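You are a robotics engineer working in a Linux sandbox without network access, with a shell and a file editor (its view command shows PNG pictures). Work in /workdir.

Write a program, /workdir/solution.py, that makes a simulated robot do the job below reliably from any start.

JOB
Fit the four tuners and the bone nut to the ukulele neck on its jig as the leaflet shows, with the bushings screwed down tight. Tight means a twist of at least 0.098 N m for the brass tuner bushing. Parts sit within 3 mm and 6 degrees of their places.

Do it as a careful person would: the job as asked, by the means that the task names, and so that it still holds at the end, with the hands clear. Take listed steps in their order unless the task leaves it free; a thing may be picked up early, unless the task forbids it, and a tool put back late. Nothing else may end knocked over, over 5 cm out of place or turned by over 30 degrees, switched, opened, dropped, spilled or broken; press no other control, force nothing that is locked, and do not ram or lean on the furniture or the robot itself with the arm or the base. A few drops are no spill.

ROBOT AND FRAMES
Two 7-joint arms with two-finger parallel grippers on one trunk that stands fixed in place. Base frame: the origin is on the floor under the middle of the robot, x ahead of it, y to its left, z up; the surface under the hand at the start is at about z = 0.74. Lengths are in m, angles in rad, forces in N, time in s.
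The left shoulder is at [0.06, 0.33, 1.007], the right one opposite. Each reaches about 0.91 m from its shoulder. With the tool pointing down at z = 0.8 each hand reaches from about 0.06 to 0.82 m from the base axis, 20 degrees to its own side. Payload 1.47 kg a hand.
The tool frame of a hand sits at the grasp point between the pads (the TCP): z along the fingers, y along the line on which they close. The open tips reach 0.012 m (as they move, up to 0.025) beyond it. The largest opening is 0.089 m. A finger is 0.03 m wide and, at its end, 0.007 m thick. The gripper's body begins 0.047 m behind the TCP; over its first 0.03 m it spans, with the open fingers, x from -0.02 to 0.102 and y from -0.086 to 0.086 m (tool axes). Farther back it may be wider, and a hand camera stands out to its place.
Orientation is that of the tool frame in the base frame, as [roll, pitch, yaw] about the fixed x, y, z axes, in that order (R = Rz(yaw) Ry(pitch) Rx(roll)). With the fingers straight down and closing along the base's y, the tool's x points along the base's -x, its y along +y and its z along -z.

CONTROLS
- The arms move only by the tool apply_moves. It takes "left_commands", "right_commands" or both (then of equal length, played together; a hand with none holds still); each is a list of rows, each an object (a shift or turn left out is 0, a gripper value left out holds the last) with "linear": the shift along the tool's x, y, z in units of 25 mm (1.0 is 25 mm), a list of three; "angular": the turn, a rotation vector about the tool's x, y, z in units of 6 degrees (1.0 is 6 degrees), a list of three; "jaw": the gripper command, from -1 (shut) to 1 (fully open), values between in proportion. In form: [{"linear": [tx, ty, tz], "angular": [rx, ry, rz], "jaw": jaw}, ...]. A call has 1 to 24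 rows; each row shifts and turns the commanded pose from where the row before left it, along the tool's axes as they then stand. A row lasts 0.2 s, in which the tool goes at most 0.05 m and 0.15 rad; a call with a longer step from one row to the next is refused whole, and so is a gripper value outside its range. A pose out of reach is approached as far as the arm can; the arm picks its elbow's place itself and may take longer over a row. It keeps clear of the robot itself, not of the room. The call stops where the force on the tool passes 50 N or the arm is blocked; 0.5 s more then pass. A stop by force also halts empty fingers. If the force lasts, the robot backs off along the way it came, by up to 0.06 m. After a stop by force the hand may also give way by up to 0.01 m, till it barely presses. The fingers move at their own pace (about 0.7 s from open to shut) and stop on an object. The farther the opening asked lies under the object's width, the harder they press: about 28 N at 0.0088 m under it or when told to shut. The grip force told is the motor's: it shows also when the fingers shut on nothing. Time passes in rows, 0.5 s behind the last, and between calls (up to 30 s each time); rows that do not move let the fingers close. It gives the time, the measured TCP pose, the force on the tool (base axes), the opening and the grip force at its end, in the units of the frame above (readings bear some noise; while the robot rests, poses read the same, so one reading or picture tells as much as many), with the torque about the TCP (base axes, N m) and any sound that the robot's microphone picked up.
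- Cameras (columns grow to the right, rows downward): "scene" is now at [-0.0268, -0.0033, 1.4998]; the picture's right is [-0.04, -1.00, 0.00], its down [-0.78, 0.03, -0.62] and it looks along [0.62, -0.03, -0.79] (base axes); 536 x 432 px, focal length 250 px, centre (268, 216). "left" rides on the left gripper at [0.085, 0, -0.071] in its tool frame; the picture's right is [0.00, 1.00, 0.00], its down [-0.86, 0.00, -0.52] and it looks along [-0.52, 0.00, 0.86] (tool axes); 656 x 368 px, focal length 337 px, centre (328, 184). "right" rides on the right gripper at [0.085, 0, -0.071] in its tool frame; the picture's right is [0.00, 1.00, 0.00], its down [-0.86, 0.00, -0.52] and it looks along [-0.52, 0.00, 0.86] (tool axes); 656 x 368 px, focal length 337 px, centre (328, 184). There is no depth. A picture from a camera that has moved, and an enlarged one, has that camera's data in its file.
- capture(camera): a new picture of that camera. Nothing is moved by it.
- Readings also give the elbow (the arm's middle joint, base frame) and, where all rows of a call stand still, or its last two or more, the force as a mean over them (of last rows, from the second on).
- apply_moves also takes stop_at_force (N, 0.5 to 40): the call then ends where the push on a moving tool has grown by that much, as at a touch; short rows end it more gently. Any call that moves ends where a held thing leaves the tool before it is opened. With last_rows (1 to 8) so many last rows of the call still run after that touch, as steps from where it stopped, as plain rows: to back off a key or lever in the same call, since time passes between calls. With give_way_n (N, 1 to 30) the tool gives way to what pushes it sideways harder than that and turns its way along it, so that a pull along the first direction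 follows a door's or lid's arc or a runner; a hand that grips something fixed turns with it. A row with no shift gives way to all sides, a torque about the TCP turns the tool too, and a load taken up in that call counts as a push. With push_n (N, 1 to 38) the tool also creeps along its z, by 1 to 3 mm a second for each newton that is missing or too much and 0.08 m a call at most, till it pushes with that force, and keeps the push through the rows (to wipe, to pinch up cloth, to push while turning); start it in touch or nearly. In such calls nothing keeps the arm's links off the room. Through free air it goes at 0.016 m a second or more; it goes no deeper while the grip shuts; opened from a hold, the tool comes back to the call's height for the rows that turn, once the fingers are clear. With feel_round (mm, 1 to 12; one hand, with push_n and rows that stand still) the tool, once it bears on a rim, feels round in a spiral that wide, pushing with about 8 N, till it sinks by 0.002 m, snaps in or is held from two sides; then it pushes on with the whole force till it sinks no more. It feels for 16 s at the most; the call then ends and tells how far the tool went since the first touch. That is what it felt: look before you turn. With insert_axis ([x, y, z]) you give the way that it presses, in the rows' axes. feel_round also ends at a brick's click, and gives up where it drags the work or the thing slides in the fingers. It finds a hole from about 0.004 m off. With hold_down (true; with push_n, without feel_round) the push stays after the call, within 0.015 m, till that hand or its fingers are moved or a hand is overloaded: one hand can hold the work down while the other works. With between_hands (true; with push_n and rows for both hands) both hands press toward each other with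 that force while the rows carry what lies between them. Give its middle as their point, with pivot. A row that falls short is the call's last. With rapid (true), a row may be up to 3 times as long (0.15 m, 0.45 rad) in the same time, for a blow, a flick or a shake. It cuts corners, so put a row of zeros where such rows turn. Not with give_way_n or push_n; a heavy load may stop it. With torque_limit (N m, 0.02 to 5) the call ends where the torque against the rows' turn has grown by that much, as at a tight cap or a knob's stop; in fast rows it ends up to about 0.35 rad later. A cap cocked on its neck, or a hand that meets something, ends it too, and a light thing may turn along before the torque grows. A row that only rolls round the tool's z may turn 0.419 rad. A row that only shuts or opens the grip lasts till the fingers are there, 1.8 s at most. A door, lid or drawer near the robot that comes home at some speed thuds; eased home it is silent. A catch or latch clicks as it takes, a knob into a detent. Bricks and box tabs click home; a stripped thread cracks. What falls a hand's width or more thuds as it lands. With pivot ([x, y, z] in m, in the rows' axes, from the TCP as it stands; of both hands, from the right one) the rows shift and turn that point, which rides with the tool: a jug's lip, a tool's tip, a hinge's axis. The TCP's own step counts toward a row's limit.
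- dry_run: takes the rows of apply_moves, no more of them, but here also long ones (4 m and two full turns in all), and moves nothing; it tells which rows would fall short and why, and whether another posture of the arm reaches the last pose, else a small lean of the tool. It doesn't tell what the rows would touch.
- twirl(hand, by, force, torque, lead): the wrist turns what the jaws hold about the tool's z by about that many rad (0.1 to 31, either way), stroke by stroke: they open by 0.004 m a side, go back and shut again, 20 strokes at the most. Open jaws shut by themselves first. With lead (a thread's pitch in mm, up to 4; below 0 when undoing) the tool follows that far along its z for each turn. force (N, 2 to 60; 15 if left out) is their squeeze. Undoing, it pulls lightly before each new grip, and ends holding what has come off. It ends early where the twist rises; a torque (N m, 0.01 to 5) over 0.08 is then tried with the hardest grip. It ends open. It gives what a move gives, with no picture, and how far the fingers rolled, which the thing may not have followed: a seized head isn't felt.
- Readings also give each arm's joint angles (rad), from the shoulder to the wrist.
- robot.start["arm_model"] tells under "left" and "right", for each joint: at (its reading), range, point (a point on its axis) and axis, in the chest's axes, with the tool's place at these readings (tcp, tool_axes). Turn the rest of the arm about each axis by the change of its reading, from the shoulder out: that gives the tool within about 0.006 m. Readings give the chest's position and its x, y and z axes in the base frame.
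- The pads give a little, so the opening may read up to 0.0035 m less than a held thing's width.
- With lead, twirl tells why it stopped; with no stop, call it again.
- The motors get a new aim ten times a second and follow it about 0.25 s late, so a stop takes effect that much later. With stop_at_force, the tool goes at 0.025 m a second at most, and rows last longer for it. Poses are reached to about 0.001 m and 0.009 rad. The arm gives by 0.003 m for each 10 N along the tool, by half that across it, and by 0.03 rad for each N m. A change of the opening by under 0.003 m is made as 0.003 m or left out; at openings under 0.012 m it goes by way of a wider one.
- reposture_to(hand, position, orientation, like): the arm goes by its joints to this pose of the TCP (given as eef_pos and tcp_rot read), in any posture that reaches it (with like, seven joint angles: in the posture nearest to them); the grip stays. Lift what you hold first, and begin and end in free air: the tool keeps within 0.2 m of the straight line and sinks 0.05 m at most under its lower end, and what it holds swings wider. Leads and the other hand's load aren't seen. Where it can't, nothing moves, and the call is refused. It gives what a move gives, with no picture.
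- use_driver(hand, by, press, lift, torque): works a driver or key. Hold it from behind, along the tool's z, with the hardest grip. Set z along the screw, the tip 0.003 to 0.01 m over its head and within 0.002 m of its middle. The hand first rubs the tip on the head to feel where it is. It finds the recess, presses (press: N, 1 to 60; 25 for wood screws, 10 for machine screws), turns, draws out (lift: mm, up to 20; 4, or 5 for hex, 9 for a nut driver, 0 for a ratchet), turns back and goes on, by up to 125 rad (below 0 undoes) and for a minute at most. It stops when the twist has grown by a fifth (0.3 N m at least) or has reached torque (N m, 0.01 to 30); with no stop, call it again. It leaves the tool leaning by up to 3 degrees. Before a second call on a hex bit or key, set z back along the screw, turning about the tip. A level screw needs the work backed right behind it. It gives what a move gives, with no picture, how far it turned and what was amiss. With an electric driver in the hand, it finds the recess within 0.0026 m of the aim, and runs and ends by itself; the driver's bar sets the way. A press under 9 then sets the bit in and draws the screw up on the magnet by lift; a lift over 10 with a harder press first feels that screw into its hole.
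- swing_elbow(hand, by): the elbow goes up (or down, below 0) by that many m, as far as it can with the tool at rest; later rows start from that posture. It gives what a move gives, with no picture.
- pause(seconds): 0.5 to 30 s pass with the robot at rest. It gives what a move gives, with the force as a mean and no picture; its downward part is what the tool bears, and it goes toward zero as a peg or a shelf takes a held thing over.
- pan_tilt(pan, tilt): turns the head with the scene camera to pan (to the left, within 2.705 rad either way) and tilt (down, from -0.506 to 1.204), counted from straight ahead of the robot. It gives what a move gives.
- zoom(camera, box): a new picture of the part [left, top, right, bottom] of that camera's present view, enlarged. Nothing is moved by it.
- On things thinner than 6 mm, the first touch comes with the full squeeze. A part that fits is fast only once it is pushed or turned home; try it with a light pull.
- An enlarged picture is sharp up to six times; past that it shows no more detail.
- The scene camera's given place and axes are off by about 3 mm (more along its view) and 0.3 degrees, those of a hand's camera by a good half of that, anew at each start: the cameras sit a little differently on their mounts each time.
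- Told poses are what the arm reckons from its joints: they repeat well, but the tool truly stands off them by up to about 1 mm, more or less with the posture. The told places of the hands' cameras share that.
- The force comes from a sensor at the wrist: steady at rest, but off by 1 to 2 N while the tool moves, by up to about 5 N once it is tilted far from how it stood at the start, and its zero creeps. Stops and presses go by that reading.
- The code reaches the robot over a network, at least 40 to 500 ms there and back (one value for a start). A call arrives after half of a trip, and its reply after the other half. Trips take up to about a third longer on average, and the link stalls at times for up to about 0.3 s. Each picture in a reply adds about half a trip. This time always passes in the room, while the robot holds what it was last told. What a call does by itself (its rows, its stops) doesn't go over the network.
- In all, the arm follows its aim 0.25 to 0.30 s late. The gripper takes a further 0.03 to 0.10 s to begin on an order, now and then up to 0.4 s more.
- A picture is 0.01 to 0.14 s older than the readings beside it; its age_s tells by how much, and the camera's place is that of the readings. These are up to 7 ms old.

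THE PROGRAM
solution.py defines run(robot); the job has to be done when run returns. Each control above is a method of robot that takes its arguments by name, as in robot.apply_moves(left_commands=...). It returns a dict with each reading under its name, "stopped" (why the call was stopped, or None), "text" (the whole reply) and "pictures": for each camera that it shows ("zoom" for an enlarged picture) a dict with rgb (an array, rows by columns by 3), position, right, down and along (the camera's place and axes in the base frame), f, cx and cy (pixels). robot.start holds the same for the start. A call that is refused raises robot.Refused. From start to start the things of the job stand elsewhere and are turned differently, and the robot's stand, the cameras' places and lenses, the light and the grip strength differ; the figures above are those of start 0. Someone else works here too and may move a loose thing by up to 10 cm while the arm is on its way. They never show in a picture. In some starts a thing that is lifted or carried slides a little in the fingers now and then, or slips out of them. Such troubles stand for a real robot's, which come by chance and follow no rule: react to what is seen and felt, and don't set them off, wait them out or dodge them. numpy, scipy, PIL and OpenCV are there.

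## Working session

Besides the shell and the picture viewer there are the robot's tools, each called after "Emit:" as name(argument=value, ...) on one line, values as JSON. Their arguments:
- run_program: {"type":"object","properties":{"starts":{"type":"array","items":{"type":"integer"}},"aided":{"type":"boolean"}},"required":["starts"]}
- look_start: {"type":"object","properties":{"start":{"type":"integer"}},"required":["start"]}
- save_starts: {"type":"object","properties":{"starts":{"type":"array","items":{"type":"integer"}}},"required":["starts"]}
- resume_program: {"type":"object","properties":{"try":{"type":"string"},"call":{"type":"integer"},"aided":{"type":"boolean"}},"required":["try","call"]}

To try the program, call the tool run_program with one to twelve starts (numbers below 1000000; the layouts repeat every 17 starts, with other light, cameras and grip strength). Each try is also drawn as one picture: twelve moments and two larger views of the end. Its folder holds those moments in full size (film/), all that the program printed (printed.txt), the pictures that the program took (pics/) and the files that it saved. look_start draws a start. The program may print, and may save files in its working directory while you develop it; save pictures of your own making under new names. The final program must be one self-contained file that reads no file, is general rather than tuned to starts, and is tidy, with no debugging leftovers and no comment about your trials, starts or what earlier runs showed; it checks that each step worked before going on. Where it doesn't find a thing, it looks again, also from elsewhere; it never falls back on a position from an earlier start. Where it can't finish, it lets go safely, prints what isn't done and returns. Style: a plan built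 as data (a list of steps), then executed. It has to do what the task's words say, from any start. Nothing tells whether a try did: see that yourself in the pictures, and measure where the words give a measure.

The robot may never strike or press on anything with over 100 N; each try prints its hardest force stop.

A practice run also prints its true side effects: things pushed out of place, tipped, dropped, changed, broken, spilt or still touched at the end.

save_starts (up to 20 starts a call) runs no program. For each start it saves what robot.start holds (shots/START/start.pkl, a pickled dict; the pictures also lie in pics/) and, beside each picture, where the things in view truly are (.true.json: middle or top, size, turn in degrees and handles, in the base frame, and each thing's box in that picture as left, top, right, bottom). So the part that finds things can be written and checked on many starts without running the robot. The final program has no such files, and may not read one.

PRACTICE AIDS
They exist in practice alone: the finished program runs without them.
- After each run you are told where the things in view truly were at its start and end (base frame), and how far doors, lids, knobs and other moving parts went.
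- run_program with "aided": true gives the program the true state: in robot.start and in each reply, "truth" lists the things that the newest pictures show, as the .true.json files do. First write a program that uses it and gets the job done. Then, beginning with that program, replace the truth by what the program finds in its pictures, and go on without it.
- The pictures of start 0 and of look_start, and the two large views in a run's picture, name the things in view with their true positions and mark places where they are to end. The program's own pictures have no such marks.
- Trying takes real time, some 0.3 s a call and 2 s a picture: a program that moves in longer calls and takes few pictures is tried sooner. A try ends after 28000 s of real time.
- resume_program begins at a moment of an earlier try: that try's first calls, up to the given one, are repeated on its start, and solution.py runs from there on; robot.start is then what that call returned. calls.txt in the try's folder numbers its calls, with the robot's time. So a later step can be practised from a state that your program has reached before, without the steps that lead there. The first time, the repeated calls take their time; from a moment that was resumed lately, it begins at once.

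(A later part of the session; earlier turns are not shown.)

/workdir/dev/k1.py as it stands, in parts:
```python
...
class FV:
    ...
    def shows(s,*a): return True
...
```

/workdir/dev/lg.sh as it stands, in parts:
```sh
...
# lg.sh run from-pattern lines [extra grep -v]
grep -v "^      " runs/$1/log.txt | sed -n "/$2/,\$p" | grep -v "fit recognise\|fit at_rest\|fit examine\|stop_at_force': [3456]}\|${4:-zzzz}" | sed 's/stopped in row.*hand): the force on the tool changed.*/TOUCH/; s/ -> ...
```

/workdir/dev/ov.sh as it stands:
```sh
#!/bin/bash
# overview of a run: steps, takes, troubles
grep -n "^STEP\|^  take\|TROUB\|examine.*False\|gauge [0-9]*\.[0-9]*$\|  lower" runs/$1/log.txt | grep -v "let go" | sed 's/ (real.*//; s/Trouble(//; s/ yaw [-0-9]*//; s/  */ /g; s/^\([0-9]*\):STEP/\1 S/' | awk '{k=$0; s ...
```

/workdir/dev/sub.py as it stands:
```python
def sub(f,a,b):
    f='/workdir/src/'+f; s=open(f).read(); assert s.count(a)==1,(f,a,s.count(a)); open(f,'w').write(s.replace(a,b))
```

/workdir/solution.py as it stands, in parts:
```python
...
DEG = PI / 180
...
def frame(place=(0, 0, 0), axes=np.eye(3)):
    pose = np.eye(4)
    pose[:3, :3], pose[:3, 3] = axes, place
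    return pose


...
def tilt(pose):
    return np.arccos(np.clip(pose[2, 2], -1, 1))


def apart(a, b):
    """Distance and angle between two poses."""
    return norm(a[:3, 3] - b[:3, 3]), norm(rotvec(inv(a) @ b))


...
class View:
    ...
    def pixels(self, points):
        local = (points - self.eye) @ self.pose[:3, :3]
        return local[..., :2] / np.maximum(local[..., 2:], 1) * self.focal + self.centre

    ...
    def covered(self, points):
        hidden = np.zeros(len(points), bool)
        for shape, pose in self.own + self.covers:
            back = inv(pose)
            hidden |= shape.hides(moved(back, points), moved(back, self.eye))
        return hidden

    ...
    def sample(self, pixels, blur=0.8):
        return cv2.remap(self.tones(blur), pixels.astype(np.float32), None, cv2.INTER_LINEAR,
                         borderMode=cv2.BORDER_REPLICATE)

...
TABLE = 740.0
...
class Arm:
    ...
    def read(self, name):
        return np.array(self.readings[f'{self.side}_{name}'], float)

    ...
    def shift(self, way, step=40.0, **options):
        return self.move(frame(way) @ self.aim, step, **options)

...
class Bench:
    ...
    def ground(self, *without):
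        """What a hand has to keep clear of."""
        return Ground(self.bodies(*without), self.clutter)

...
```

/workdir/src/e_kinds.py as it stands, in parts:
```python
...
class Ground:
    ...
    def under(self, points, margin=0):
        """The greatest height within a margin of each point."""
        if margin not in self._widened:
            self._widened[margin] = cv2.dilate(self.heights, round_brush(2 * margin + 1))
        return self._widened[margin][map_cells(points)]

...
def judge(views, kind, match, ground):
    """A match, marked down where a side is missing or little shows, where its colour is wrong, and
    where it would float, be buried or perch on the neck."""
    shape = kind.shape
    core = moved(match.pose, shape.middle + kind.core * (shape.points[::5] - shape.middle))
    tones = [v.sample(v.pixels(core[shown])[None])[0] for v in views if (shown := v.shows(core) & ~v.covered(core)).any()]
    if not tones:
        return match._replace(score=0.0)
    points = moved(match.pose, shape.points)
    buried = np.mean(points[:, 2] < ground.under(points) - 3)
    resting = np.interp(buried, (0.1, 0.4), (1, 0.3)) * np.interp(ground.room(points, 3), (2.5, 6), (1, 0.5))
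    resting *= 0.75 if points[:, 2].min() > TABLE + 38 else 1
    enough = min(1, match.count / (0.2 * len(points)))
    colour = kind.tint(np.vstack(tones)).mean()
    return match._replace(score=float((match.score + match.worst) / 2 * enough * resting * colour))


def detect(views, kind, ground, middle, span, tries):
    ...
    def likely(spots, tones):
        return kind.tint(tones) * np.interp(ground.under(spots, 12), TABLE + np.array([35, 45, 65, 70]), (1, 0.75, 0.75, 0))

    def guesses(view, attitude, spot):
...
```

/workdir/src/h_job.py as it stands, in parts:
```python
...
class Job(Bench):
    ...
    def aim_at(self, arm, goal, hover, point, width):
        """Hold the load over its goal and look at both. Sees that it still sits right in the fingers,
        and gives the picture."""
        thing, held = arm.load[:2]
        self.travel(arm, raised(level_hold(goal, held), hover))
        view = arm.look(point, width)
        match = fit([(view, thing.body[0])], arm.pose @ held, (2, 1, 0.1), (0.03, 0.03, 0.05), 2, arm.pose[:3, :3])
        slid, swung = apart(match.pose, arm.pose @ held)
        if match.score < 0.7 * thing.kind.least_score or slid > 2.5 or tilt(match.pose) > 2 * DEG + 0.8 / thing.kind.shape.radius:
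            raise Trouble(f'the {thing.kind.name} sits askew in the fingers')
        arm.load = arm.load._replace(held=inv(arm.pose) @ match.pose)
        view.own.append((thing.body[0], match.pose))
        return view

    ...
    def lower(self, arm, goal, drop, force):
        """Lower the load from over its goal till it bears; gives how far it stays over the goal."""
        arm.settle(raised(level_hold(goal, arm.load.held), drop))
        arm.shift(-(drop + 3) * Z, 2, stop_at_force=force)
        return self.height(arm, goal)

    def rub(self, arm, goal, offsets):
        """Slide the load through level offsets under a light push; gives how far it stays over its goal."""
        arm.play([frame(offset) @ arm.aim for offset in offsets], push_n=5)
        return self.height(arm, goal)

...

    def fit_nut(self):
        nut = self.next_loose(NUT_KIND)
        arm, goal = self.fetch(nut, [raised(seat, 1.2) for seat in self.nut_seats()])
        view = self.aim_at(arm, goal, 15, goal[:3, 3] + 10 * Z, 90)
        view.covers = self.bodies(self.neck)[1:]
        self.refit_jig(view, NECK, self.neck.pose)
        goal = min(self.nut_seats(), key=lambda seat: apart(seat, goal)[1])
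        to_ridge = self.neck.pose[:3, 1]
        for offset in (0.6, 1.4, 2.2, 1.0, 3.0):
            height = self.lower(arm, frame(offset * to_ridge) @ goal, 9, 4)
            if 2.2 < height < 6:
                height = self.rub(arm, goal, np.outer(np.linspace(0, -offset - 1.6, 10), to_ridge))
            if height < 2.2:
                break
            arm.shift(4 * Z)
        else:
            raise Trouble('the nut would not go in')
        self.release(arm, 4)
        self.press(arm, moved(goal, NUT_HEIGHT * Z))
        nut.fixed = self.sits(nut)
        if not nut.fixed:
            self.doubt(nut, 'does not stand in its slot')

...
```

View /workdir/runs/021_start91/film.png

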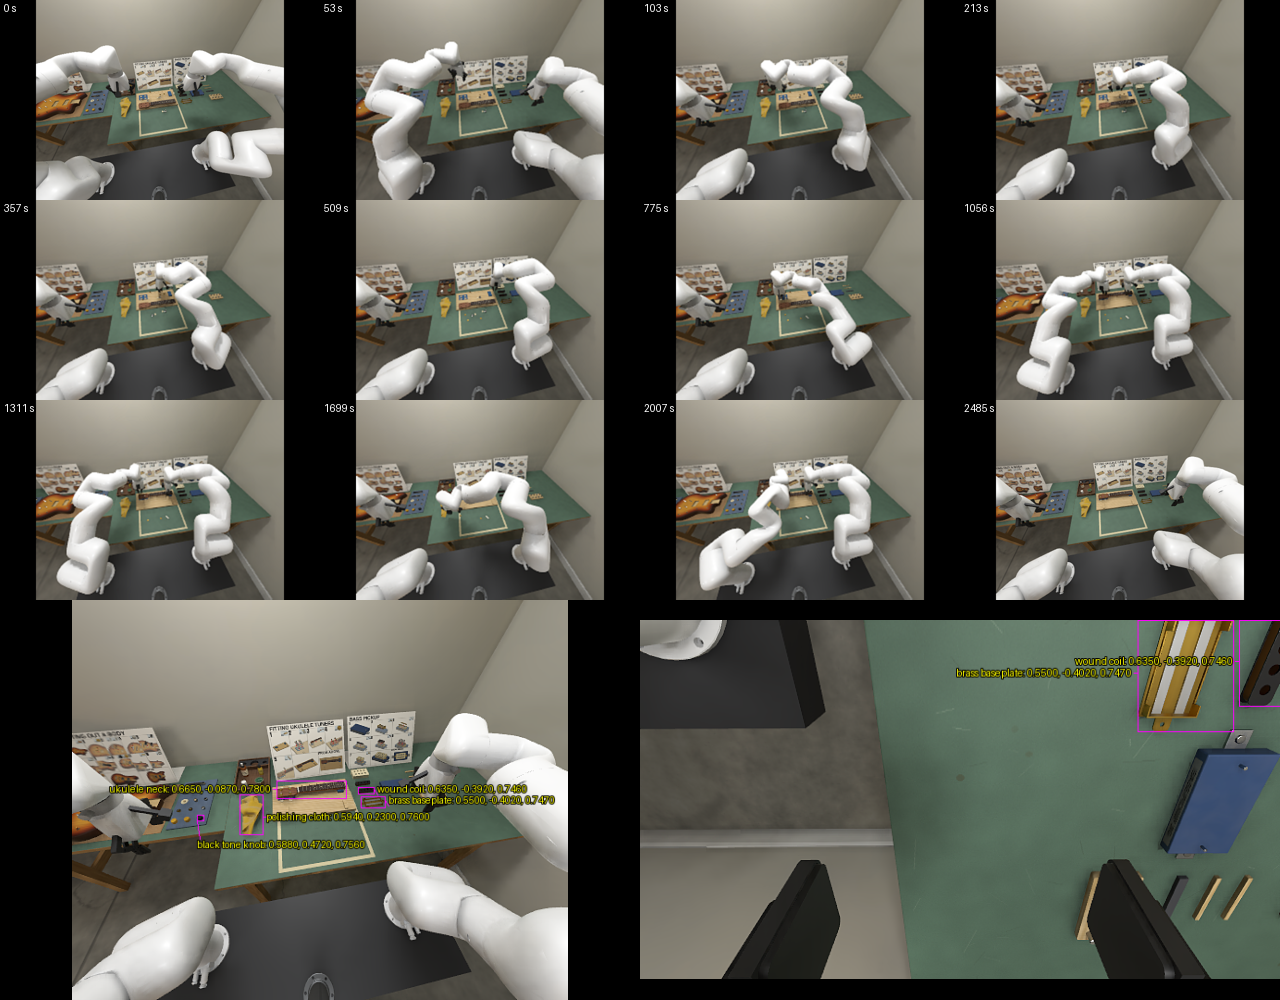

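```bash
cd /workdir; grep "^STEP" runs/021_start93/log.txt | cut -c1-80; echo; grep "^STEP" runs/019_start84/log.txt | cut -c1-80 | sed -n '1p;3p;8,12p;$p'; uptime; ps aux --sort=-%cpu | head -5 | cut -c1-150; df -h /workdir | tail -1
```

```text
STEP set up the hand cameras (real 0s, clock 0)
STEP find the jig and the parts (real 11s, clock 21.0)
STEP clear the neck's place on the jig (real 211s, clock 256.5)
STEP stand tuner 1 in its pocket (real 309s, clock 413.2)
STEP stand tuner 2 in its pocket (real 335s, clock 465.7)
STEP stand tuner 3 in its pocket (real 356s, clock 510.1)
STEP stand tuner 4 in its pocket (real 381s, clock 559.6)
STEP lay the neck over the posts (real 405s, clock 608.1)
STEP put bushing 1 on its post (real 437s, clock 673.6)
STEP screw bushing 1 tight (real 457s, clock 713.2)
STEP put bushing 2 on its post (real 719s, clock 960.6)
STEP screw bushing 2 tight (real 773s, clock 1057.7)
STEP put bushing 3 on its post (real 1051s, clock 1323.0)
STEP have the hands empty (real 1062s, clock 1349.1)
STEP find the jig and the parts (real 1063s, clock 1349.1)
STEP put bushing 3 on its post (real 1122s, clock 1423.9)
STEP screw bushing 3 tight (real 1144s, clock 1469.0)
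STEP put bushing 4 on its post (real 1457s, clock 1729.3)
STEP screw bushing 4 tight (real 1541s, clock 1879.4)
STEP stand the nut in its slot (real 2007s, clock 2160.5)
STEP look the work over (real 2078s, clock 2257.4)
STEP draw the hands back (real 2083s, clock 2265.3)

STEP set up the hand cameras (real 0s, clock 0)
STEP clear the neck's place on the jig (real 450s, clock 205.7)
STEP lay the neck over the posts (real 715s, clock 537.4)
STEP put bushing 1 on its post (real 753s, clock 594.1)
STEP screw bushing 1 tight (real 779s, clock 626.9)
STEP put bushing 2 on its post (real 945s, clock 853.4)
STEP screw bushing 2 tight (real 964s, clock 888.3)
STEP draw the hands back (real 1739s, clock 1981.3)
 08:32:58 up  8:33,  0 users,  load average: 0.00, 0.00, 0.04
USER       PID %CPU %MEM    VSZ   RSS TTY      STAT START   TIME COMMAND
root      2675  0.5  0.0      0     0 ?        I    01:34   2:29 [kdamond.0]
root         1  0.5  0.3  66960 13944 ?        S<Ll Dec26   2:37 /process_api --firecracker-init --addr 0.0.0.0:2024 --max-ws-buffer-size 32768 --bloc
root        43  0.0  0.0      0     0 ?        SN   Dec26   0:09 [khugepaged]
/dev/vda        252G  5.5G   76G   7% /
```

```bash
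cd /workdir; sed -n '641,708p' runs/021_start91/log.txt | grep -v "pause\|pic \|clock" | cut -c1-150; dev/ov.sh 021_start93 | tail -32
```

```text
      #488 l apply  at [687.4 -20.4 879.4] yaw 33 lean 3 e [-1.5 -1.1 -0.1] w 88.9 F [-0.6  0.8  0.3] q[ 0.5 -0.5  1.5] 
      #491 l apply  at [644.1  45.1 879.2] yaw 33 lean 3 e [-1.1 -2.6 -0.3] w 88.9 F [-0.1  0.3  0.4] q[ 0.6 -0.5  1.2] 
  gauge 12.25
      #494 l apply  at [681.9  23.1 835.8] yaw 179 lean 0 e [-0.4 -1.4 -0.8] w 19.8 F [-0.7  0.4  0.4] q[ 0.1 -0.1  1.2] 
      #495 r apply  at [ 639.9 -225.6  874. ] yaw 104 lean 0 e [ 1.8 -0.4  0.3] w 88.5 F [1.1 1.1 0.9] q[ 0.4 -0.2  1. ] 
      #496 r apply  at [ 667.1 -208.7  861. ] yaw 89 lean 0 e [ 2.2 -1.3 -0. ] w 88.5 F [0.6 1.  0.3] q[ 0.3 -0.2  1. ] 
    fit refit_jig p090 0.58 n116 d[-0.0,0.0,0.0,-0.0,0.0,-0.1] -> [665.4  47.6 758. ] yaw -0 tilt 0
      #499 r apply  at [ 665.8 -208.4  800.8] yaw 89 lean 0 e [ 1.3 -1.  -0.2] w 88.5 F [0.6 1.  0.3] q[ 0.3 -0.3  0.9] 
      #501 r apply  at [ 664.9 -207.3  801. ] yaw 89 lean 0 e [ 1.8 -1.2  0. ] w 88.5 F [0.5 0.8 0.4] q[ 0.3 -0.3  0.9] 
      #503 r apply  at [ 664.8 -207.4  801.1] yaw 89 lean 0 e [ 1.7 -1.3  0.1] w 44.1 F [0.2 1.  0.5] q[ 0.3 -0.3  0.9] 
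      #504 l apply  at [681.2  22.9 813.1] yaw 179 lean 0 e [-1.1 -1.6 -0.7] w 19.8 F [0.  0.4 0.6] q[ 0.1 -0.1  1.2] 
      #506 l apply  at [682.6  24.7 813.1] yaw 179 lean 0 e [-1.  -1.6 -1.3] w 19.8 F [-0.3  0.3  0.3] q[ 0.1 -0.1  1.2] 
      #508 l apply  at [682.6  24.9 814.2] yaw 179 lean 0 e [-0.7 -1.3 -0.9] w 19.8 F [-0.7  0.3  0.3] q[ 0.1 -0.1  1.2] 
   !#509 l twirl {'by': 13.0, 'lead': 0.8, 'torque': 0.2} at [681.4  23.8 813.5] yaw 154 lean 0 e [-1.9 -2.4 -1.6] w 19.8 F [-0.1  0.2  0.2] q[ 0.1 -0
      #510 l apply  at [682.8  24.7 812.2] yaw 154 lean 0 e [0.5 0.2 0. ] w 19.8 F [-0.7  0.6  0.5] q[ 0.1 -0.1  1.2] 
   !#512 l twirl {'by': 13.0, 'lead': 0.8, 'torque': 0.2} at [681.5  24.3 810.2] yaw 130 lean 1 e [-0.8 -0.2 -2. ] w 19.8 F [-0.5  0.5  0.2] q[ 0.1 -0
      #513 l apply  at [682.7  24.3 810.1] yaw 130 lean 0 e [ 0.4 -0.2 -0.4] w 19.8 F [-0.6  0.7  0.2] q[ 0.1 -0.1  1.2] 
      #515 l apply  at [682.8  24.3 811.3] yaw 130 lean 0 e [ 0.8 -0.4  0.1] w 19.8 F [-0.5  0.4 -0.4] q[ 0.1 -0.1  1.2] 
      #517 l apply  at [681.7  24.5 810. ] yaw 130 lean 0 e [ 0.2 -0.4 -0.5] w 19.8 F [-0.5  0.5  0.1] q[ 0.1 -0.1  1.2] 
   !#518 l twirl {'by': 8.0, 'lead': 0.8, 'torque': 0.2} at [681.4  24.2 810.1] yaw 31 lean 0 e [-0.1 -0.7 -0.4] w 19.4 F [-0.5  0.6 -0.4] q[ 0.4 -0.4
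      #519 l apply  at [681.6  24.1 809.4] yaw 31 lean 0 e [-0.7 -0.4 -0.4] w 19.4 F [-0.3  0.4  0.2] q[ 0.4 -0.4  1.2] 
      #521 l apply  at [683.4  24.5 809.8] yaw 31 lean 0 e [ 0.5 -0.2 -0.4] w 19.4 F [-0.6  0.6  0. ] q[ 0.4 -0.4  1.2] 
      #523 l apply  at [682.   24.8 809.7] yaw 31 lean 0 e [ 0.1  0.1 -0.5] w 19.4 F [-0.6  0.4 -0.3] q[ 0.4 -0.4  1.2] 
   !#524 l twirl {'by': 8.0, 'lead': 0.1, 'torque': 0.2} at [682.3  25.  809.3] yaw 95 lean 0 e [ 0.4  0.3 -0.9] w 19.8 F [-0.6  0.1  0.4] q[ 0.2 -0.2
      #525 l apply  at [682.3  25.  809.3] yaw 95 lean 0 e [-0.   0.5 -0.5] w 19.8 F [-0.8  0.2  0.3] q[ 0.2 -0.2  1.2] 
      #527 l apply  at [682.3  23.9 810.5] yaw 95 lean 0 e [-0.1 -0.2  0.2] w 20.1 F [-0.8  0.3 -0.1] q[ 0.2 -0.2  1.2] 
      #529 l apply  at [682.4  24.9 809.4] yaw 95 lean 0 e [-0.   0.3 -0.3] w 20.1 F [-0.5  0.6  0.3] q[ 0.2 -0.2  1.2] 
   !#530 l twirl {'by': 8.0, 'lead': 0.1, 'torque': 0.2} at [682.3  24.2 809. ] yaw 71 lean 0 e [-0.1 -0.4 -0.7] w 21.7 F [-0.4  0.2 -0.4] q[ 0.3 -0.3
      #531 l apply  at [682.3  24.2 810.2] yaw 71 lean 0 e [-0.  -0.3  0.4] w 21.7 F [-0.4  0.6 -0.1] q[ 0.3 -0.3  1.2] 
   !#533 l twirl {'by': 8.0, 'lead': 0.1, 'torque': 0.2} at [682.   23.6 810. ] yaw 62 lean 0 e [-0.3 -0.9  0.2] w 19.4 F [-0.5  0.6  0. ] q[ 0.3 -0.3
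      #534 l apply  at [681.7  23.6 849.5] yaw 62 lean 0 e [-0.3  0.  -0.5] w 19.8 F [-0.2  0.7  0. ] q[ 0.3 -0.3  1.3] 
      #535 r apply  at [ 664.7 -207.3  801.2] yaw 89 lean 0 e [ 1.6 -1.2  0.2] w 88.9 F [0.8 1.6 0.6] q[ 0.3 -0.3  0.9] 
      #536 r apply  at [ 664.5 -207.3  827. ] yaw 89 lean 0 e [ 1.4 -1.2 -0.1] w 88.9 F [0.6 1.4 0.4] q[ 0.3 -0.3  1. ] 
      #537 r apply  at [ 356.3 -411.9 1003.2] yaw -105 lean 0 e [-0.3  0.2 -1.4] w 88.9 F [0.9 1.6 0.7] q[0.1 0.1 1.3] 
      #538 r apply  at [ 330.2 -429.4 1018.1] yaw -90 lean 0 e [ 0.2  0.6 -1.9] w 88.9 F [0.9 1.6 0.5] q[0.  0.  1.3] 
      #539 r repos  at [ 330.2 -429.9 1019.8] yaw -90 lean 0 e [ 0.2  0.1 -0.2] w 88.9 F [0.6 2.  0.4] q[0.  0.  1.3] 
      #540 l apply  at [689.  -18.9 879.1] yaw 33 lean 3 e [0.2 0.1 0. ] w 88.5 F [-0.1  0.9  0. ] q[ 0.3 -0.4  1.5] 
      #543 l apply  at [644.1  48.4 879.2] yaw 33 lean 3 e [-0.9  0.4  0.1] w 88.5 F [-0.5  0.6  0.2] q[ 0.4 -0.4  1.1] 
  gauge 8.35
713: take bushing [368.6 141.4 740. ] tilt 0 by left cost 8.0 w 12 o 20 lean 0 off -0 bite 2.5 then None
727: TROUBLE 'the bushing slipped in the fingers')
729 S have the hands empty
730: TROUBLE 'the bushing has fallen')
732 S find the jig and the parts
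771 S put bushing 3 on its post
772: take bushing [340.3 -56.7 740. ] tilt 0 by right cost 8.0 w 12 o 20 lean 0 off -0 bite 2.5 then None
800: lower 0.5 [-0.3,-0.3,0.5,-1.1,0.7,-0.4]
803 S screw bushing 3 tight
810: gauge 13.05
866: gauge 8.42
867 S put bushing 4 on its post
868: take bushing [487.8 114.1 769.7] tilt 177 by left cost 69.9 w 15 o 23 lean 2 off -10 bite 5.5 then [ 1.22 23.67]
901: take bushing [386. 54. 747.6] tilt 92 by left cost 14.7 w 15 o 23 lean 4 off -11 bite 4.0 then [ 1.22 23.5 ]
929: take bushing [384.1 60.9 740. ] tilt 0 by left cost 8.0 w 12 o 20 lean 0 off 0 bite 2.5 then None
958: lower 13.6 [0.3,-0.6,13.6,0.0,1.3,0.1]
967: lower 0.1 [-0.5,0.1,0.1,-0.1,1.5,0.0]
970 S screw bushing 4 tight
977: gauge 12.67
1038: gauge 8.73
1039 S stand the nut in its slot
1040: take nut [ 679.3 -193.7 758. ] tilt 0 by right cost 9.8 w 6 o 14 lean 0 off -0 bite 1.8 then None
1066: lower 4.3 [0.5,0.2,4.3,-0.5,-1.0,-0.1]
1069: lower rub 4.2 [1.0,0.4,4.2,-0.2,-1.1,-0.1]
1077: lower 4.3 [0.1,-0.1,4.3,-0.6,-1.0,-0.1]
1080: lower rub 4.1 [0.7,1.1,4.1,-0.3,-1.1,-0.1]
1089: lower 4.4 [0.4,0.1,4.4,-0.3,-1.1,-0.1]
1092: lower rub 4.3 [0.9,0.9,4.3,0.1,-1.2,-0.1]
1101: lower 4.3 [0.1,0.4,4.3,-0.4,-1.1,-0.1]
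1104: lower rub 2.0 [0.4,-0.4,2.0,-0.3,-1.1,-0.1]
1119 S look the work over
1136 S draw the hands back
```

```bash
cd /workdir; sed -n '1052,1119p' runs/021_start93/log.txt | grep -v " pic " | cut -c1-175 | sed 's/stopped in row.*//; s/ q\[.*\]//'; sed -n '1095,1110p' runs/021_start91/log.txt | grep -v " pic " | cut -c1-175 | sed 's/stopped in row.*//; s/ q\[.*\]//'
```

```text
   !#833 r apply {'stop_at_force': 6} at [ 679.9 -194.5  788.6] yaw -87 lean 0 e [ 0.1 -0.1 -0.3] w 13.7 F [-0.1  0.6  0. ] 
      #834 r pause  at [ 680.  -194.5  789. ] yaw -87 lean 0 e [ 0.2 -0.1  0.1] w 13.7 F [ 0.   0.7 -0.1] 
      #835 r apply  at [ 680.  -194.5  788.9] yaw -87 lean 0 e [ 0.2 -0.1  0. ] w 5.9 F [ 0.   0.7 -0.1] 
      #836 r apply  at [ 679.7 -194.2  813.9] yaw -87 lean 0 e [-0.1  0.2  0. ] w 5.9 F [-0.1  0.5 -0.5] 
      #837 r apply  at [ 679.7 -194.4  845.9] yaw -87 lean 0 e [-0.1 -0.  -0. ] w 5.9 F [ 0.1  0.5 -0.3] 
      #838 r apply  at [614.5  82.2 829.6] yaw 180 lean 0 e [ 0.2  0.4 -0.1] w 5.9 F [-0.1  0.8 -0.4] 
      #839 r pause  at [614.5  82.2 829.7] yaw 180 lean 0 e [0.2 0.4 0. ] w 5.9 F [-0.2  0.7 -0.3] 
    fit aim_at p125 0.78 n100 d[0.1,0.0,0.0,-0.7,-0.9,-0.9] -> [614.9  82.5 798.8] yaw -1 tilt 1
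    fit refit_jig p125 0.63 n365 d[-0.8,-0.7,-0.0,-0.0,0.0,-0.0] -> [614.  146.7 770.4] yaw -0 tilt 0
      #841 r apply  at [613.8  81.4 822.9] yaw -179 lean 0 e [ 0.4 -0.3  0.4] w 5.9 F [ 0.   0.8 -0.1] 
      #842 r pause  at [613.7  81.9 822.4] yaw -179 lean 0 e [ 0.3  0.2 -0.1] w 5.9 F [-0.2  0.7 -0.5] 
   !#843 r apply {'stop_at_force': 4} at [613.8  81.9 817.7] yaw -179 lean 0 e [0.4 0.2 7.2] w 5.9 F [0.  0.7 0.2] 
      #844 r pause  at [613.9  81.9 817.8] yaw -179 lean 0 e [0.5 0.2 0.1] w 5.9 F [-0.1  0.8 -0.1] 
  lower 4.3 [0.5,0.2,4.3,-0.5,-1.0,-0.1]
   !#845 r apply {'push_n': 5} at [614.3  81.6 817.6] yaw -179 lean 0 e [ 0.9  2.1 -0.1] w 5.9 F [-1.   1.6  5.4] 
      #846 r pause  at [614.3  81.4 817.7] yaw -179 lean 0 e [0.9 1.9 0.1] w 5.9 F [-1.1  1.4  5.6] 
  lower rub 4.2 [1.0,0.4,4.2,-0.2,-1.1,-0.1]
      #847 r apply  at [612.6  80.7 817.2] yaw -179 lean 0 e [-0.8  1.2 -4.4] w 5.9 F [ 0.2  2.6 -0.5] 
      #848 r apply  at [613.5  81.3 817.4] yaw -179 lean 0 e [ 0.1 -1.2 -5.1] w 5.9 F [ 0.3 -0.8 -0.6] 
      #849 r pause  at [613.6  82.5 818. ] yaw -179 lean 0 e [ 0.2 -0.  -4.5] w 5.9 F [-0.2  0.6  0. ] 
      #850 r apply  at [613.5  82.5 821.8] yaw -179 lean 0 e [ 0.3 -0.  -5.2] w 5.9 F [-0.1  0.4 -0.2] 
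      #851 r pause  at [613.6  82.6 822.1] yaw -179 lean 0 e [ 0.4  0.1 -4.9] w 5.9 F [ 0.   0.4 -0.4] 
   !#852 r apply {'stop_at_force': 4} at [613.5  82.5 817.7] yaw -179 lean 0 e [ 0.3 -0.   2.7] w 5.9 F [0.1 0.7 0. ] 
      #853 r pause  at [613.5  82.5 817.8] yaw -179 lean 0 e [ 0.3 -0.   0.1] w 5.9 F [-0.1  0.4 -0.1] 
  lower 4.3 [0.1,-0.1,4.3,-0.6,-1.0,-0.1]
   !#854 r apply {'push_n': 5} at [613.7  82.1 817.6] yaw -179 lean 0 e [ 0.5  2.6 -0.1] w 5.9 F [-0.9  1.4  5.1] 
      #855 r pause  at [614.   82.1 817.6] yaw -179 lean 0 e [0.8 2.6 0. ] w 5.9 F [-0.8  1.2  5.2] 
  lower rub 4.1 [0.7,1.1,4.1,-0.3,-1.1,-0.1]
      #856 r apply  at [612.5  80.6 816.1] yaw -179 lean 0 e [-0.7  1.1 -5.5] w 5.9 F [ 0.   2.6 -0.8] 
      #857 r apply  at [613.5  83.4 817.8] yaw -179 lean 0 e [ 0.1  0.1 -4.7] w 5.9 F [ 0.   0.5 -0.2] 
      #858 r pause  at [613.5  83.5 817.7] yaw -179 lean 0 e [ 0.1  0.2 -4.8] w 5.9 F [-0.1  0.4 -0.3] 
      #859 r apply  at [613.3  83.8 822.6] yaw -179 lean 0 e [-0.   0.7 -4.7] w 5.9 F [ 0.   0.7 -0.5] 
      #860 r pause  at [613.4  83.8 822.8] yaw -179 lean 0 e [ 0.1  0.7 -4.5] w 5.9 F [-0.1  0.6 -0.6] 
      #861 r apply  at [613.4  83.8 822.8] yaw -179 lean 0 e [ 0.1  1.2 -4.2] w 5.9 F [ 0.   0.6 -0.5] 
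   !#862 r apply {'stop_at_force': 4} at [613.8  83.2 817.9] yaw -179 lean 0 e [0.5 0.6 2.9] w 5.9 F [0.1 0.7 0.3] 
      #863 r pause  at [613.8  83.3 817.9] yaw -179 lean 0 e [0.5 0.7 0. ] w 5.9 F [0.  0.5 0. ] 
  lower 4.4 [0.4,0.1,4.4,-0.3,-1.1,-0.1]
   !#864 r apply {'push_n': 5} at [614.1  82.1 817.8] yaw -179 lean 1 e [ 0.8  3.3 -0.1] w 5.9 F [-0.7  2.2  5.4] 
      #865 r pause  at [614.2  81.7 817.8] yaw -179 lean 1 e [0.9 2.9 0. ] w 5.9 F [-0.4  2.   5.6] 
  lower rub 4.3 [0.9,0.9,4.3,0.1,-1.2,-0.1]
      #866 r apply  at [612.9  80.6 817.4] yaw -179 lean 0 e [-0.4  1.8 -4.4] w 5.9 F [-0.6  2.8 -0.3] 
      #867 r apply  at [614.1  81.2 817.4] yaw -179 lean 0 e [ 0.7 -0.9 -5.1] w 5.9 F [ 0.4 -1.  -0.1] 
      #868 r pause  at [613.8  81.4 817.3] yaw -179 lean 0 e [ 0.4 -0.7 -5.2] w 5.9 F [ 0.6 -1.9 -0.4] 
      #869 r apply  at [612.4  83.8 822.2] yaw -179 lean 0 e [-0.6  1.  -5.5] w 5.9 F [-0.3  0.6 -0.6] 
      #870 r pause  at [613.1  83.2 823.3] yaw -179 lean 0 e [ 0.1  0.4 -4.4] w 5.9 F [-0.3  0.5 -0.2] 
      #871 r apply  at [613.5  82.3 822.1] yaw -179 lean 0 e [ 0.2  0.6 -4.8] w 5.9 F [-0.2  0.7 -0.3] 
   !#872 r apply {'stop_at_force': 4} at [613.4  82.5 817.8] yaw -179 lean 0 e [0.1 0.8 2.9] w 5.9 F [-0.1  0.2  0.4] 
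      #873 r pause  at [613.4  82.5 817.8] yaw -179 lean 0 e [0.1 0.8 0. ] w 5.9 F [-0.1  0.4  0.2] 
  lower 4.3 [0.1,0.4,4.3,-0.4,-1.1,-0.1]
   !#874 r apply {'push_n': 5} at [614.1  81.2 817.6] yaw -179 lean 0 e [ 0.8  2.1 -0.2] w 5.9 F [-1.   1.6  4.6] 
      #875 r pause  at [613.7  80.6 815.5] yaw -179 lean 0 e [ 0.4  1.5 -2.1] w 5.9 F [0.  2.5 2.1] 
  lower rub 2.0 [0.4,-0.4,2.0,-0.3,-1.1,-0.1]
      #876 r apply  at [613.6  80.1 815.6] yaw -179 lean 0 e [ 0.3  1.  -2. ] w 14.0 F [-0.9  1.3  3.7] 
      #877 r apply  at [612.9  80.1 858.2] yaw -179 lean 0 e [-0.4  1.  -4.4] w 14.0 F [ 0.   0.5 -0.7] 
      #878 r apply  at [613.   80.1 858.3] yaw -179 lean 0 e [-0.3  1.  -4.3] w 0.0 F [ 0.1  0.4 -0.6] 
      #879 r apply  at [613.6  82.1 819.6] yaw -179 lean 0 e [-0.2  0.7 -4.1] w 0.0 F [0.  0.6 0.1] 
   !#880 r apply {'stop_at_force': 10} at [614.3  82.3 818.2] yaw -179 lean 0 e [0.5 0.9 5.5] w 0.0 F [-0.4  0.5  0.7] 
      #881 r apply  at [613.8  81.8 853.1] yaw -179 lean 0 e [ 0.   0.4 -0.1] w 0.0 F [-0.1  0.5 -0.5] 
      #882 r apply  at [597.9 118.9 908.7] yaw -158 lean 14 e [-0.4  0.6 -0.1] w 88.8 F [0.7 0.6 0. ] 
      #883 r pause  at [597.9 118.9 908.5] yaw -158 lean 14 e [-0.4  0.6 -0.3] w 88.8 F [ 0.5  0.7 -0.1] 
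      #885 r apply  at [628.7  44.1 908.8] yaw -158 lean 14 e [ 0.1 -0.2  0. ] w 88.8 F [ 0.5  0.7 -0.2] 
      #886 r pause  at [628.5  44.6 908.7] yaw -158 lean 14 e [-0.1  0.3 -0.1] w 88.8 F [ 0.4  0.7 -0.1] 
    fit sits p126,p127 0.70 n679 d[0.2,-0.6,0.0,-0.0,-0.0,-0.1] -> [614.2 146.1 770.4] yaw -0 tilt 0
    fit sits p126,p127 0.80 n355 d[0.5,0.1,-0.3,0.0,0.1,0.3] -> [614.4  80.9 782.3] yaw 0 tilt 0
STEP look the work over (real 2078s, clock 2257.4)
    fit refit_jig p134 0.58 n373 d[0.7,0.9,-0.0,-0.0,-0.0,-0.1] -> [664.6  47.3 770.4] yaw -0 tilt 0
      #863 r apply  at [664.2 -17.7 824. ] yaw -179 lean 0 e [0.  0.1 0.7] w 6.1 F [0.4 2.5 0.9] 
      #864 r pause  at [664.2 -17.8 823.8] yaw -179 lean 0 e [ 0.  -0.   0.5] w 6.1 F [0.6 2.5 0.8] 
      #865 r apply  at [664.1 -17.9 823.8] yaw -179 lean 0 e [-0.  -0.2  1. ] w 6.1 F [0.6 2.4 0.9] 
      #866 r pause  at [664.1 -17.8 823.8] yaw -179 lean 0 e [-0.  -0.1  1. ] w 6.1 F [0.6 2.4 0.8] 
      #867 r apply  at [664.3 -18.1 822.7] yaw -179 lean 0 e [ 0.1 -0.4  0.4] w 6.1 F [0.5 2.5 0.7] 
   !#868 r apply {'stop_at_force': 4} at [664.3 -17.7 819. ] yaw -179 lean 0 e [ 0.1 -0.   8.7] w 6.1 F [0.5 2.6 1.2] 
      #869 r pause  at [664.4 -17.8 819. ] yaw -179 lean 0 e [ 0.2 -0.1  0. ] w 6.1 F [0.7 2.5 1. ] 
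  lower 4.7 [-0.3,0.0,4.7,0.2,1.3,0.1]
   !#870 r apply {'push_n': 5} at [664.7 -18.2 818.9] yaw -179 lean 0 e [ 0.5  1.7 -0.1] w 6.1 F [0.4 3.4 4.5] 
      #871 r pause  at [663.7 -18.3 815.1] yaw -179 lean 0 e [-0.5  1.6 -3.8] w 6.1 F [0.4 4.9 0.4] 
  lower rub 0.8 [0.5,-0.1,0.8,0.2,1.1,0.1]
      #872 r apply  at [664.7 -19.7 816.1] yaw -179 lean 0 e [ 0.5  0.2 -2.8] w 14.1 F [0.4 2.6 0.7] 
      #873 r apply  at [663.8 -19.4 860.7] yaw -179 lean 0 e [-0.4  0.5 -3.2] w 14.1 F [0.4 2.5 0.6] 
      #874 r apply  at [664.  -19.4 860.8] yaw -179 lean 0 e [-0.2  0.5 -3.1] w 0.0 F [0.4 2.4 0.7] 
      #875 r apply  at [664.5 -17.8 820.4] yaw -179 lean 0 e [ 0.2  0.2 -3.3] w 0.0 F [0.2 2.4 0.7] 
```

```bash
cd /workdir; cat > /tmp/e.py <<'E'
exec(open('dev/sub.py').read())
sub('h_job.py', """        for offset in (0.6, 1.4, 2.2, 1.0, 3.0):
            height = self.lower(arm, frame(offset * to_ridge) @ goal, 9, 4)
            if 2.2 < height < 6:
                height = self.rub(arm, goal, np.outer(np.linspace(0, -offset - 1.6, 10), to_ridge))
            if height < 2.2:
                break
            arm.shift(4 * Z)
""", """        for offset in (0.5, 1.5, 0, 2.5, 1):
            height = self.lower(arm, frame(offset * to_ridge) @ goal, 9, 4)
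            for _ in range(5):
                if 3 < height < 6:
                    height = self.rub(arm, goal, np.outer((0.3, 0.6, 0.9, 1.2, 1.2, 1.2), -to_ridge))
            if height <= 3:
                break
            arm.shift(9 * Z)
""")
sub('h_job.py', """    def fit_nut(self):
""", """    def fit_nut(self):
        \"\"\"Lower the nut into its slot; where it lands on the low ridge beside it, slide it off toward the fretboard.\"\"\"
""")
E
python3 /tmp/e.py; python3 dev/build.py; awk 'length>120{print FILENAME":"FNR": "length}' src/*.py; python3 -m pyflakes solution.py 2>&1 | head; cat src/b_shapes.py
```

```text
1880 lines
src/e_kinds.py:233: 122
src/e_kinds.py:250: 124
src/h_job.py:62: 130
python3.13: No module named pyflakes


# ---------------------------------------------------------------- models of the things

def oblong(width, length, radius=0.0, at=(0, 0)):
    """Corners of a rounded rectangle, anticlockwise."""
    arc = np.linspace(0, PI / 2, 4) if radius else np.zeros(1)
    corners = []
    for quarter, signs in enumerate([(1, 1), (-1, 1), (-1, -1), (1, -1)]):
        angles = arc + quarter * PI / 2
        middle = np.multiply(signs, (width / 2 - radius, length / 2 - radius)) + at
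        corners.append(middle + radius * np.c_[np.cos(angles), np.sin(angles)])
    return np.vstack(corners)


def disc(radius, at=(0, 0), sides=18):
    angles = np.arange(sides) * 2 * PI / sides
    return at + radius * np.c_[np.cos(angles), np.sin(angles)]


def hexagon(flats):
    """A hexagon with two flats square to y."""
    return disc(flats / np.sqrt(3), sides=6)


def ring(outline, height):
    return np.c_[outline, np.full(len(outline), float(height))]


# Edges are rows of (start, end, normal of one face, normal of the other); planes bound a convex body.
# A smooth piece shows only its outline.
Piece = namedtuple('Piece', 'edges planes smooth', defaults=(None, False))


def solid(*stages, pose=np.eye(4), smooth=False):
    """A convex body that runs through stages of (outline, height), from below."""
    rings = [moved(pose, ring(*stage)) for stage in stages]
    nexts = [np.roll(r, -1, 0) for r in rings]
    up = np.tile(pose[:3, 2], (len(rings[0]), 1))
    sides = [unit(np.cross(b - a, c - a)) for a, b, c in zip(rings, nexts, rings[1:])]
    faces = [-up, *sides, up]
    edges = [np.stack(row, 1) for row in zip(rings, nexts, faces, faces[1:])]
    edges += [np.stack([a, b, s, np.roll(s, 1, 0)], 1) for a, b, s in zip(rings, rings[1:], sides)]
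    planes = np.vstack([np.c_[n, -dot(n, r)] for n, r in zip(faces, [rings[0], *rings])])
    return Piece(np.vstack(edges), np.unique(planes.round(6), axis=0), smooth)


def prism(outline, low, high, **options):
    return solid((outline, low), (outline, high), **options)


def mouth(outline, height, facing=1):
    """The rim of a hole in a face that looks up (or down)."""
    start = ring(outline, height)
    up = np.tile(facing * Z, (len(start), 1))
    return Piece(np.stack([start, np.roll(start, -1, 0), up, up * 0], 1))


def border(outline, low, high):
    """Where a slab's colour ends: the foot of a wall that shows, the top of one that does not."""
    top, foot = ring(outline, high), ring(outline, low)
    out = unit(np.cross(np.roll(top, -1, 0) - top, Z))
    up = np.tile(Z, (len(top), 1))
    rows = [(top, np.roll(top, -1, 0), -out, out * 0), (foot, np.roll(foot, -1, 0), out, up * 0)]
    return Piece(np.vstack([np.stack(row, 1) for row in rows]))


class Shape:
    """A rigid thing: points on its edges to match in pictures, and the bodies that hide them."""

    def __init__(self, *pieces, step=1.0, keep=lambda points: True):
        self.bodies = [p.planes for p in pieces if p.planes is not None]
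        start, end, one, other = np.vstack([p.edges for p in pieces]).transpose(1, 0, 2)
        counts = np.maximum(1, np.round(norm(end - start, axis=1) / step)).astype(int)
        index = np.repeat(np.arange(len(start)), counts)
        share = np.concatenate([(np.arange(n) + 0.5) / n for n in counts])[:, None]
        points = start[index] + (end - start)[index] * share
        kept = np.ones(len(points), bool) & keep(points)
        self.points, index = points[kept], index[kept]
        smooth = np.concatenate([[p.smooth] * len(p.edges) for p in pieces])[index]
        self.along = unit(end - start)[index]
        self.one, self.other = one[index], other[index]
        self.sharp = (dot(self.one, self.other) < np.cos(40 * DEG)) & ~smooth
        self.middle = (self.points.min(0) + self.points.max(0)) / 2
        self.radius = norm(self.points - self.middle, axis=1).max()
        self._sketches = {}

    def facing(self, eye):
        """Which edge points lie on an outline or a crease that is turned to the eye."""
        rays = eye[..., None, :] - self.points
        one, other = dot(rays, self.one) > 0, dot(rays, self.other) > 0
        return (one != other) | (one & self.sharp)

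    def hides(self, points, eye, behind=False):
        """Which points the shape hides from the eye (with behind: also those it backs)."""
        hidden = np.zeros(len(points), bool)
        for planes in self.bodies:
            outside = points @ planes[:, :3].T + planes[:, 3] + 0.08
            rate = (eye - points) @ planes[:, :3].T + 1e-9
            enter = np.where(rate < 0, -outside / rate, -1 if behind else 0).max(1)
            leave = np.where(rate > 0, -outside / rate, 1).min(1)
            hidden |= np.maximum(enter, -1 if behind else 0) < leave
        return hidden

    def sketch(self, direction, count=24):
        """Indices of a few edge points that show from about that direction: one row along the
        main run of the edges, one across it."""
        key = tuple(np.round(direction * 5).astype(int))
        if key not in self._sketches:
            eye = self.middle + 300 * unit(key)
            index = np.flatnonzero(self.facing(eye))
            index = index[~self.hides(self.points[index], eye)]
            across = np.cross(self.along[index], unit(key))
            shares = (across @ np.linalg.svd(across, full_matrices=False)[2][:2].T) ** 4
            self._sketches[key] = index[[np.searchsorted(s, (np.arange(count) + 0.5) / count * s[-1])
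                                         for s in shares.cumsum(0).T]]
        return self._sketches[key]

    def distance(self, points):
        """About how far points are from the shape (below 0 inside)."""
        return np.min([np.full(len(points), np.inf)]
                      + [(points @ p[:, :3].T + p[:, 3]).max(1) for p in self.bodies], axis=0)


ALONG_Y = turned(-PI / 2 * X)

# Tuner: the origin is under the middle of its gear case, z runs up the post, y to the button.
CASE_HEIGHT, POST_HEIGHT = 12.7, 40.0
POST = solid((disc(2.9), 19.6), (disc(2.9), 38.6), (disc(1.85), POST_HEIGHT))
TUNER = Shape(
    prism(oblong(19.4, 17.4, 1.2), 0.3, CASE_HEIGHT),
    solid((disc(4.45), CASE_HEIGHT), (disc(4.45), 18), (disc(2.9), 19.6)), POST,
    prism(disc(2.6, (0, -7.8), 12), 9, 22, pose=ALONG_Y, smooth=True),
    solid(*[(oblong(18.5 - 2 * cut, 14 - 2 * cut, 6 - cut, (0, 29)), height)
            for cut, height in [(1.2, 4.6), (0, 6.2), (0, 9.4), (1.2, 11)]], smooth=True))

# Bushing: the origin is under the middle of its shank.
FLANGE_TOP, BUSHING_HEIGHT = 5.2, 11.4
BUSHING = Shape(
    prism(disc(4.3), 0.1, 4), prism(disc(7.45, sides=24), 4.1, FLANGE_TOP - 0.1),
    prism(hexagon(11.5), FLANGE_TOP, BUSHING_HEIGHT),
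    mouth(hexagon(5.7), BUSHING_HEIGHT), mouth(hexagon(5.7), 0, -1), step=0.6)

# Nut: the origin is under its middle, x runs along it.
NUT_HEIGHT = 10.8
NUT = Shape(prism(oblong(36, 6), 0, NUT_HEIGHT), step=0.8)

# Neck: the origin is under the headstock between the four holes, y runs to its tip.
HEAD_HEIGHT, FRETBOARD_HEIGHT, SLOT_Y = 12.2, 18.6, -65.3
HOLES = [np.array(p) for p in product((17.5, -17.5), (-23.0, 23.0))]
NECK_PIECES = [
    prism(np.array([(0, 50.5), (-29, 43.4), (-29, -40.7), (-18.2, -59.5),
                    (18.2, -59.5), (29, -40.7), (29, 43.4)]), 0, HEAD_HEIGHT),
    prism(oblong(35.4, 4.9, at=(0, -59.4)), HEAD_HEIGHT, 16),
    prism(np.array([(18, -68.7), (-18, -68.7), (-23, -321.5), (23, -321.5)]), HEAD_HEIGHT, FRETBOARD_HEIGHT),
    *[mouth(disc(5, hole), HEAD_HEIGHT) for hole in HOLES]]
NECK = Shape(*NECK_PIECES, step=1.5)
HEADSTOCK = Shape(*NECK_PIECES, step=1.5, keep=lambda points: points[:, 1] > -75)

# Jig: the origin is on the board under the middle of the pocket plate, with the neck's axes.
BOARD_HEIGHT, PLATE_HEIGHT = 18.0, 4.0
PLATE_PIECES = [border(oblong(67.8, 91.6, 3), 0, PLATE_HEIGHT),
                *[border(oblong(19.2, 21.2, at=hole)[::-1], 0, PLATE_HEIGHT) for hole in HOLES]]
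JIG_PIECES = [prism(oblong(225, 420, at=(-39.9, -135.1)), -BOARD_HEIGHT, 0),
              prism(oblong(68, 34.8, at=(0, -292.9)), 0, 13),
              *[prism(disc(2.5, (54.4, -90 - 42.1 * i), 10), 0, 6.6) for i in range(4)]]
PLATE = Shape(*PLATE_PIECES, step=1.2)
JIG = Shape(*PLATE_PIECES, *JIG_PIECES, step=2.5)
JIG_BULK = Shape(*JIG_PIECES,
                 *[prism(oblong(w, 92, at=(x, 0)), 0, PLATE_HEIGHT) for x, w in [(-30.5, 7), (0, 16), (30.5, 7)]],
                 *[prism(oblong(68, w, at=(0, y)), 0, PLATE_HEIGHT) for y, w in [(-40, 12), (0, 25), (40, 12)]],
                 *[prism(oblong(58, 16, at=(-120.5, y)), 0, 10) for y in (0, -293)], step=10)


def fingertip(opening):
    """How far the tips reach beyond the TCP: the fingers swing on links."""
    return np.sqrt(55 ** 2 - (opening / 2 - 9) ** 2) - 29.93


def fingers(opening):
    """Both fingers in the tool frame; each is a pad, a plate and a rib."""
    layers = [(29.5, 3.3, 1.1, 0, 2), (31.4, 3.7, 0, 2, 6.85), (19, 6.8, 8, 6.85, 12.3)]
    tip = fingertip(opening)
    return Shape(*[
        prism(oblong(width, 38, radius, (0, 19 + back - tip)), opening / 2 + inner, opening / 2 + outer,
              pose=turned(half * Z) @ ALONG_Y, smooth=True)
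        for half in (0, PI) for width, radius, back, inner, outer in layers],
        keep=lambda points: points[:, 2] > tip - 27)
```

```bash
cd /workdir; cat > /tmp/e.py <<'E'
exec(open('dev/sub.py').read())
sub('e_kinds.py', """    tones = [v.sample(v.pixels(core[shown])[None])[0] for v in views if (shown := v.shows(core) & ~v.covered(core)).any()]
""", """    tones = [view.sample(view.pixels(core[shown])[None])[0] for view in views
             if (shown := view.shows(core) & ~view.covered(core)).any()]
""")
sub('e_kinds.py', """        return kind.tint(tones) * np.interp(ground.under(spots, 12), TABLE + np.array([35, 45, 65, 70]), (1, 0.75, 0.75, 0))
""", """        return kind.tint(tones) * np.interp(ground.under(spots, 12) - TABLE, (35, 45, 65, 70), (1, 0.75, 0.75, 0))
""")
sub('h_job.py', """        slid, swung = apart(match.pose, arm.pose @ held)
        if match.score < 0.7 * thing.kind.least_score or slid > 2.5 or tilt(match.pose) > 2 * DEG + 0.8 / thing.kind.shape.radius:
""", """        slid = apart(match.pose, arm.pose @ held)[0] > 2.5
        leans = tilt(match.pose) > 2 * DEG + 0.8 / thing.kind.shape.radius
        if match.score < 0.7 * thing.kind.least_score or slid or leans:
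""")
sub('h_job.py', """where it lands on the low ridge beside it, slide it off toward the fretboard.""", """where it lands on the low ridge, slide it off toward the fretboard.""")
E
python3 /tmp/e.py; python3 dev/build.py; awk 'length>120{print FILENAME":"FNR": "length}' src/*.py
cat > dev/unused.py <<'E'
import ast, re, collections
src = open('solution.py').read(); tree = ast.parse(src)
words = collections.Counter(re.findall(r'[A-Za-z_]\w*', src))
names = set()
for n in ast.walk(tree):
    if isinstance(n, (ast.FunctionDef, ast.ClassDef)): names.add(n.name)
    if isinstance(n, ast.Name) and isinstance(n.ctx, ast.Store): names.add(n.id)
    if isinstance(n, ast.Attribute) and isinstance(n.ctx, ast.Store): names.add(n.attr)
    if isinstance(n, ast.alias): names.add(n.asname or n.name)
print('once:', [n for n in names if words[n] == 1])
for f in ast.walk(tree):
    if isinstance(f, ast.FunctionDef):
        st = {n.id for n in ast.walk(f) if isinstance(n, ast.Name) and isinstance(n.ctx, ast.Store)} | {a.arg for a in f.args.args}
        ld = {n.id for n in ast.walk(f) if isinstance(n, ast.Name) and isinstance(n.ctx, ast.Load)}
        if st - ld - {'_', 'self'}: print(f.name, st - ld - {'_', 'self'})
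E
python3 dev/unused.py; export OMP_NUM_THREADS=1 OPENBLAS_NUM_THREADS=1; python3 dev/k1.py 0 2>&1 | tail -3; python3 dev/build.py dev/dbg.py; rm -rf dev/src_022; cp -r src dev/src_022
```

```text
1882 lines
once: []
   l bushing [340. -38. 746.] tilt 0 cost 8.0 w 12 o 20 lean 0 off 0 bite 2.5 then NoneH
   r nut [ 700. -214.  745.] tilt 0 cost 10.4 w 6 o 14 lean 0 off 3 bite 1.7 then NoneDone: tuners, neck, bushings and nut are fitted.
    501 calls 105 pics 17 takes 34 s
1948 lines
```

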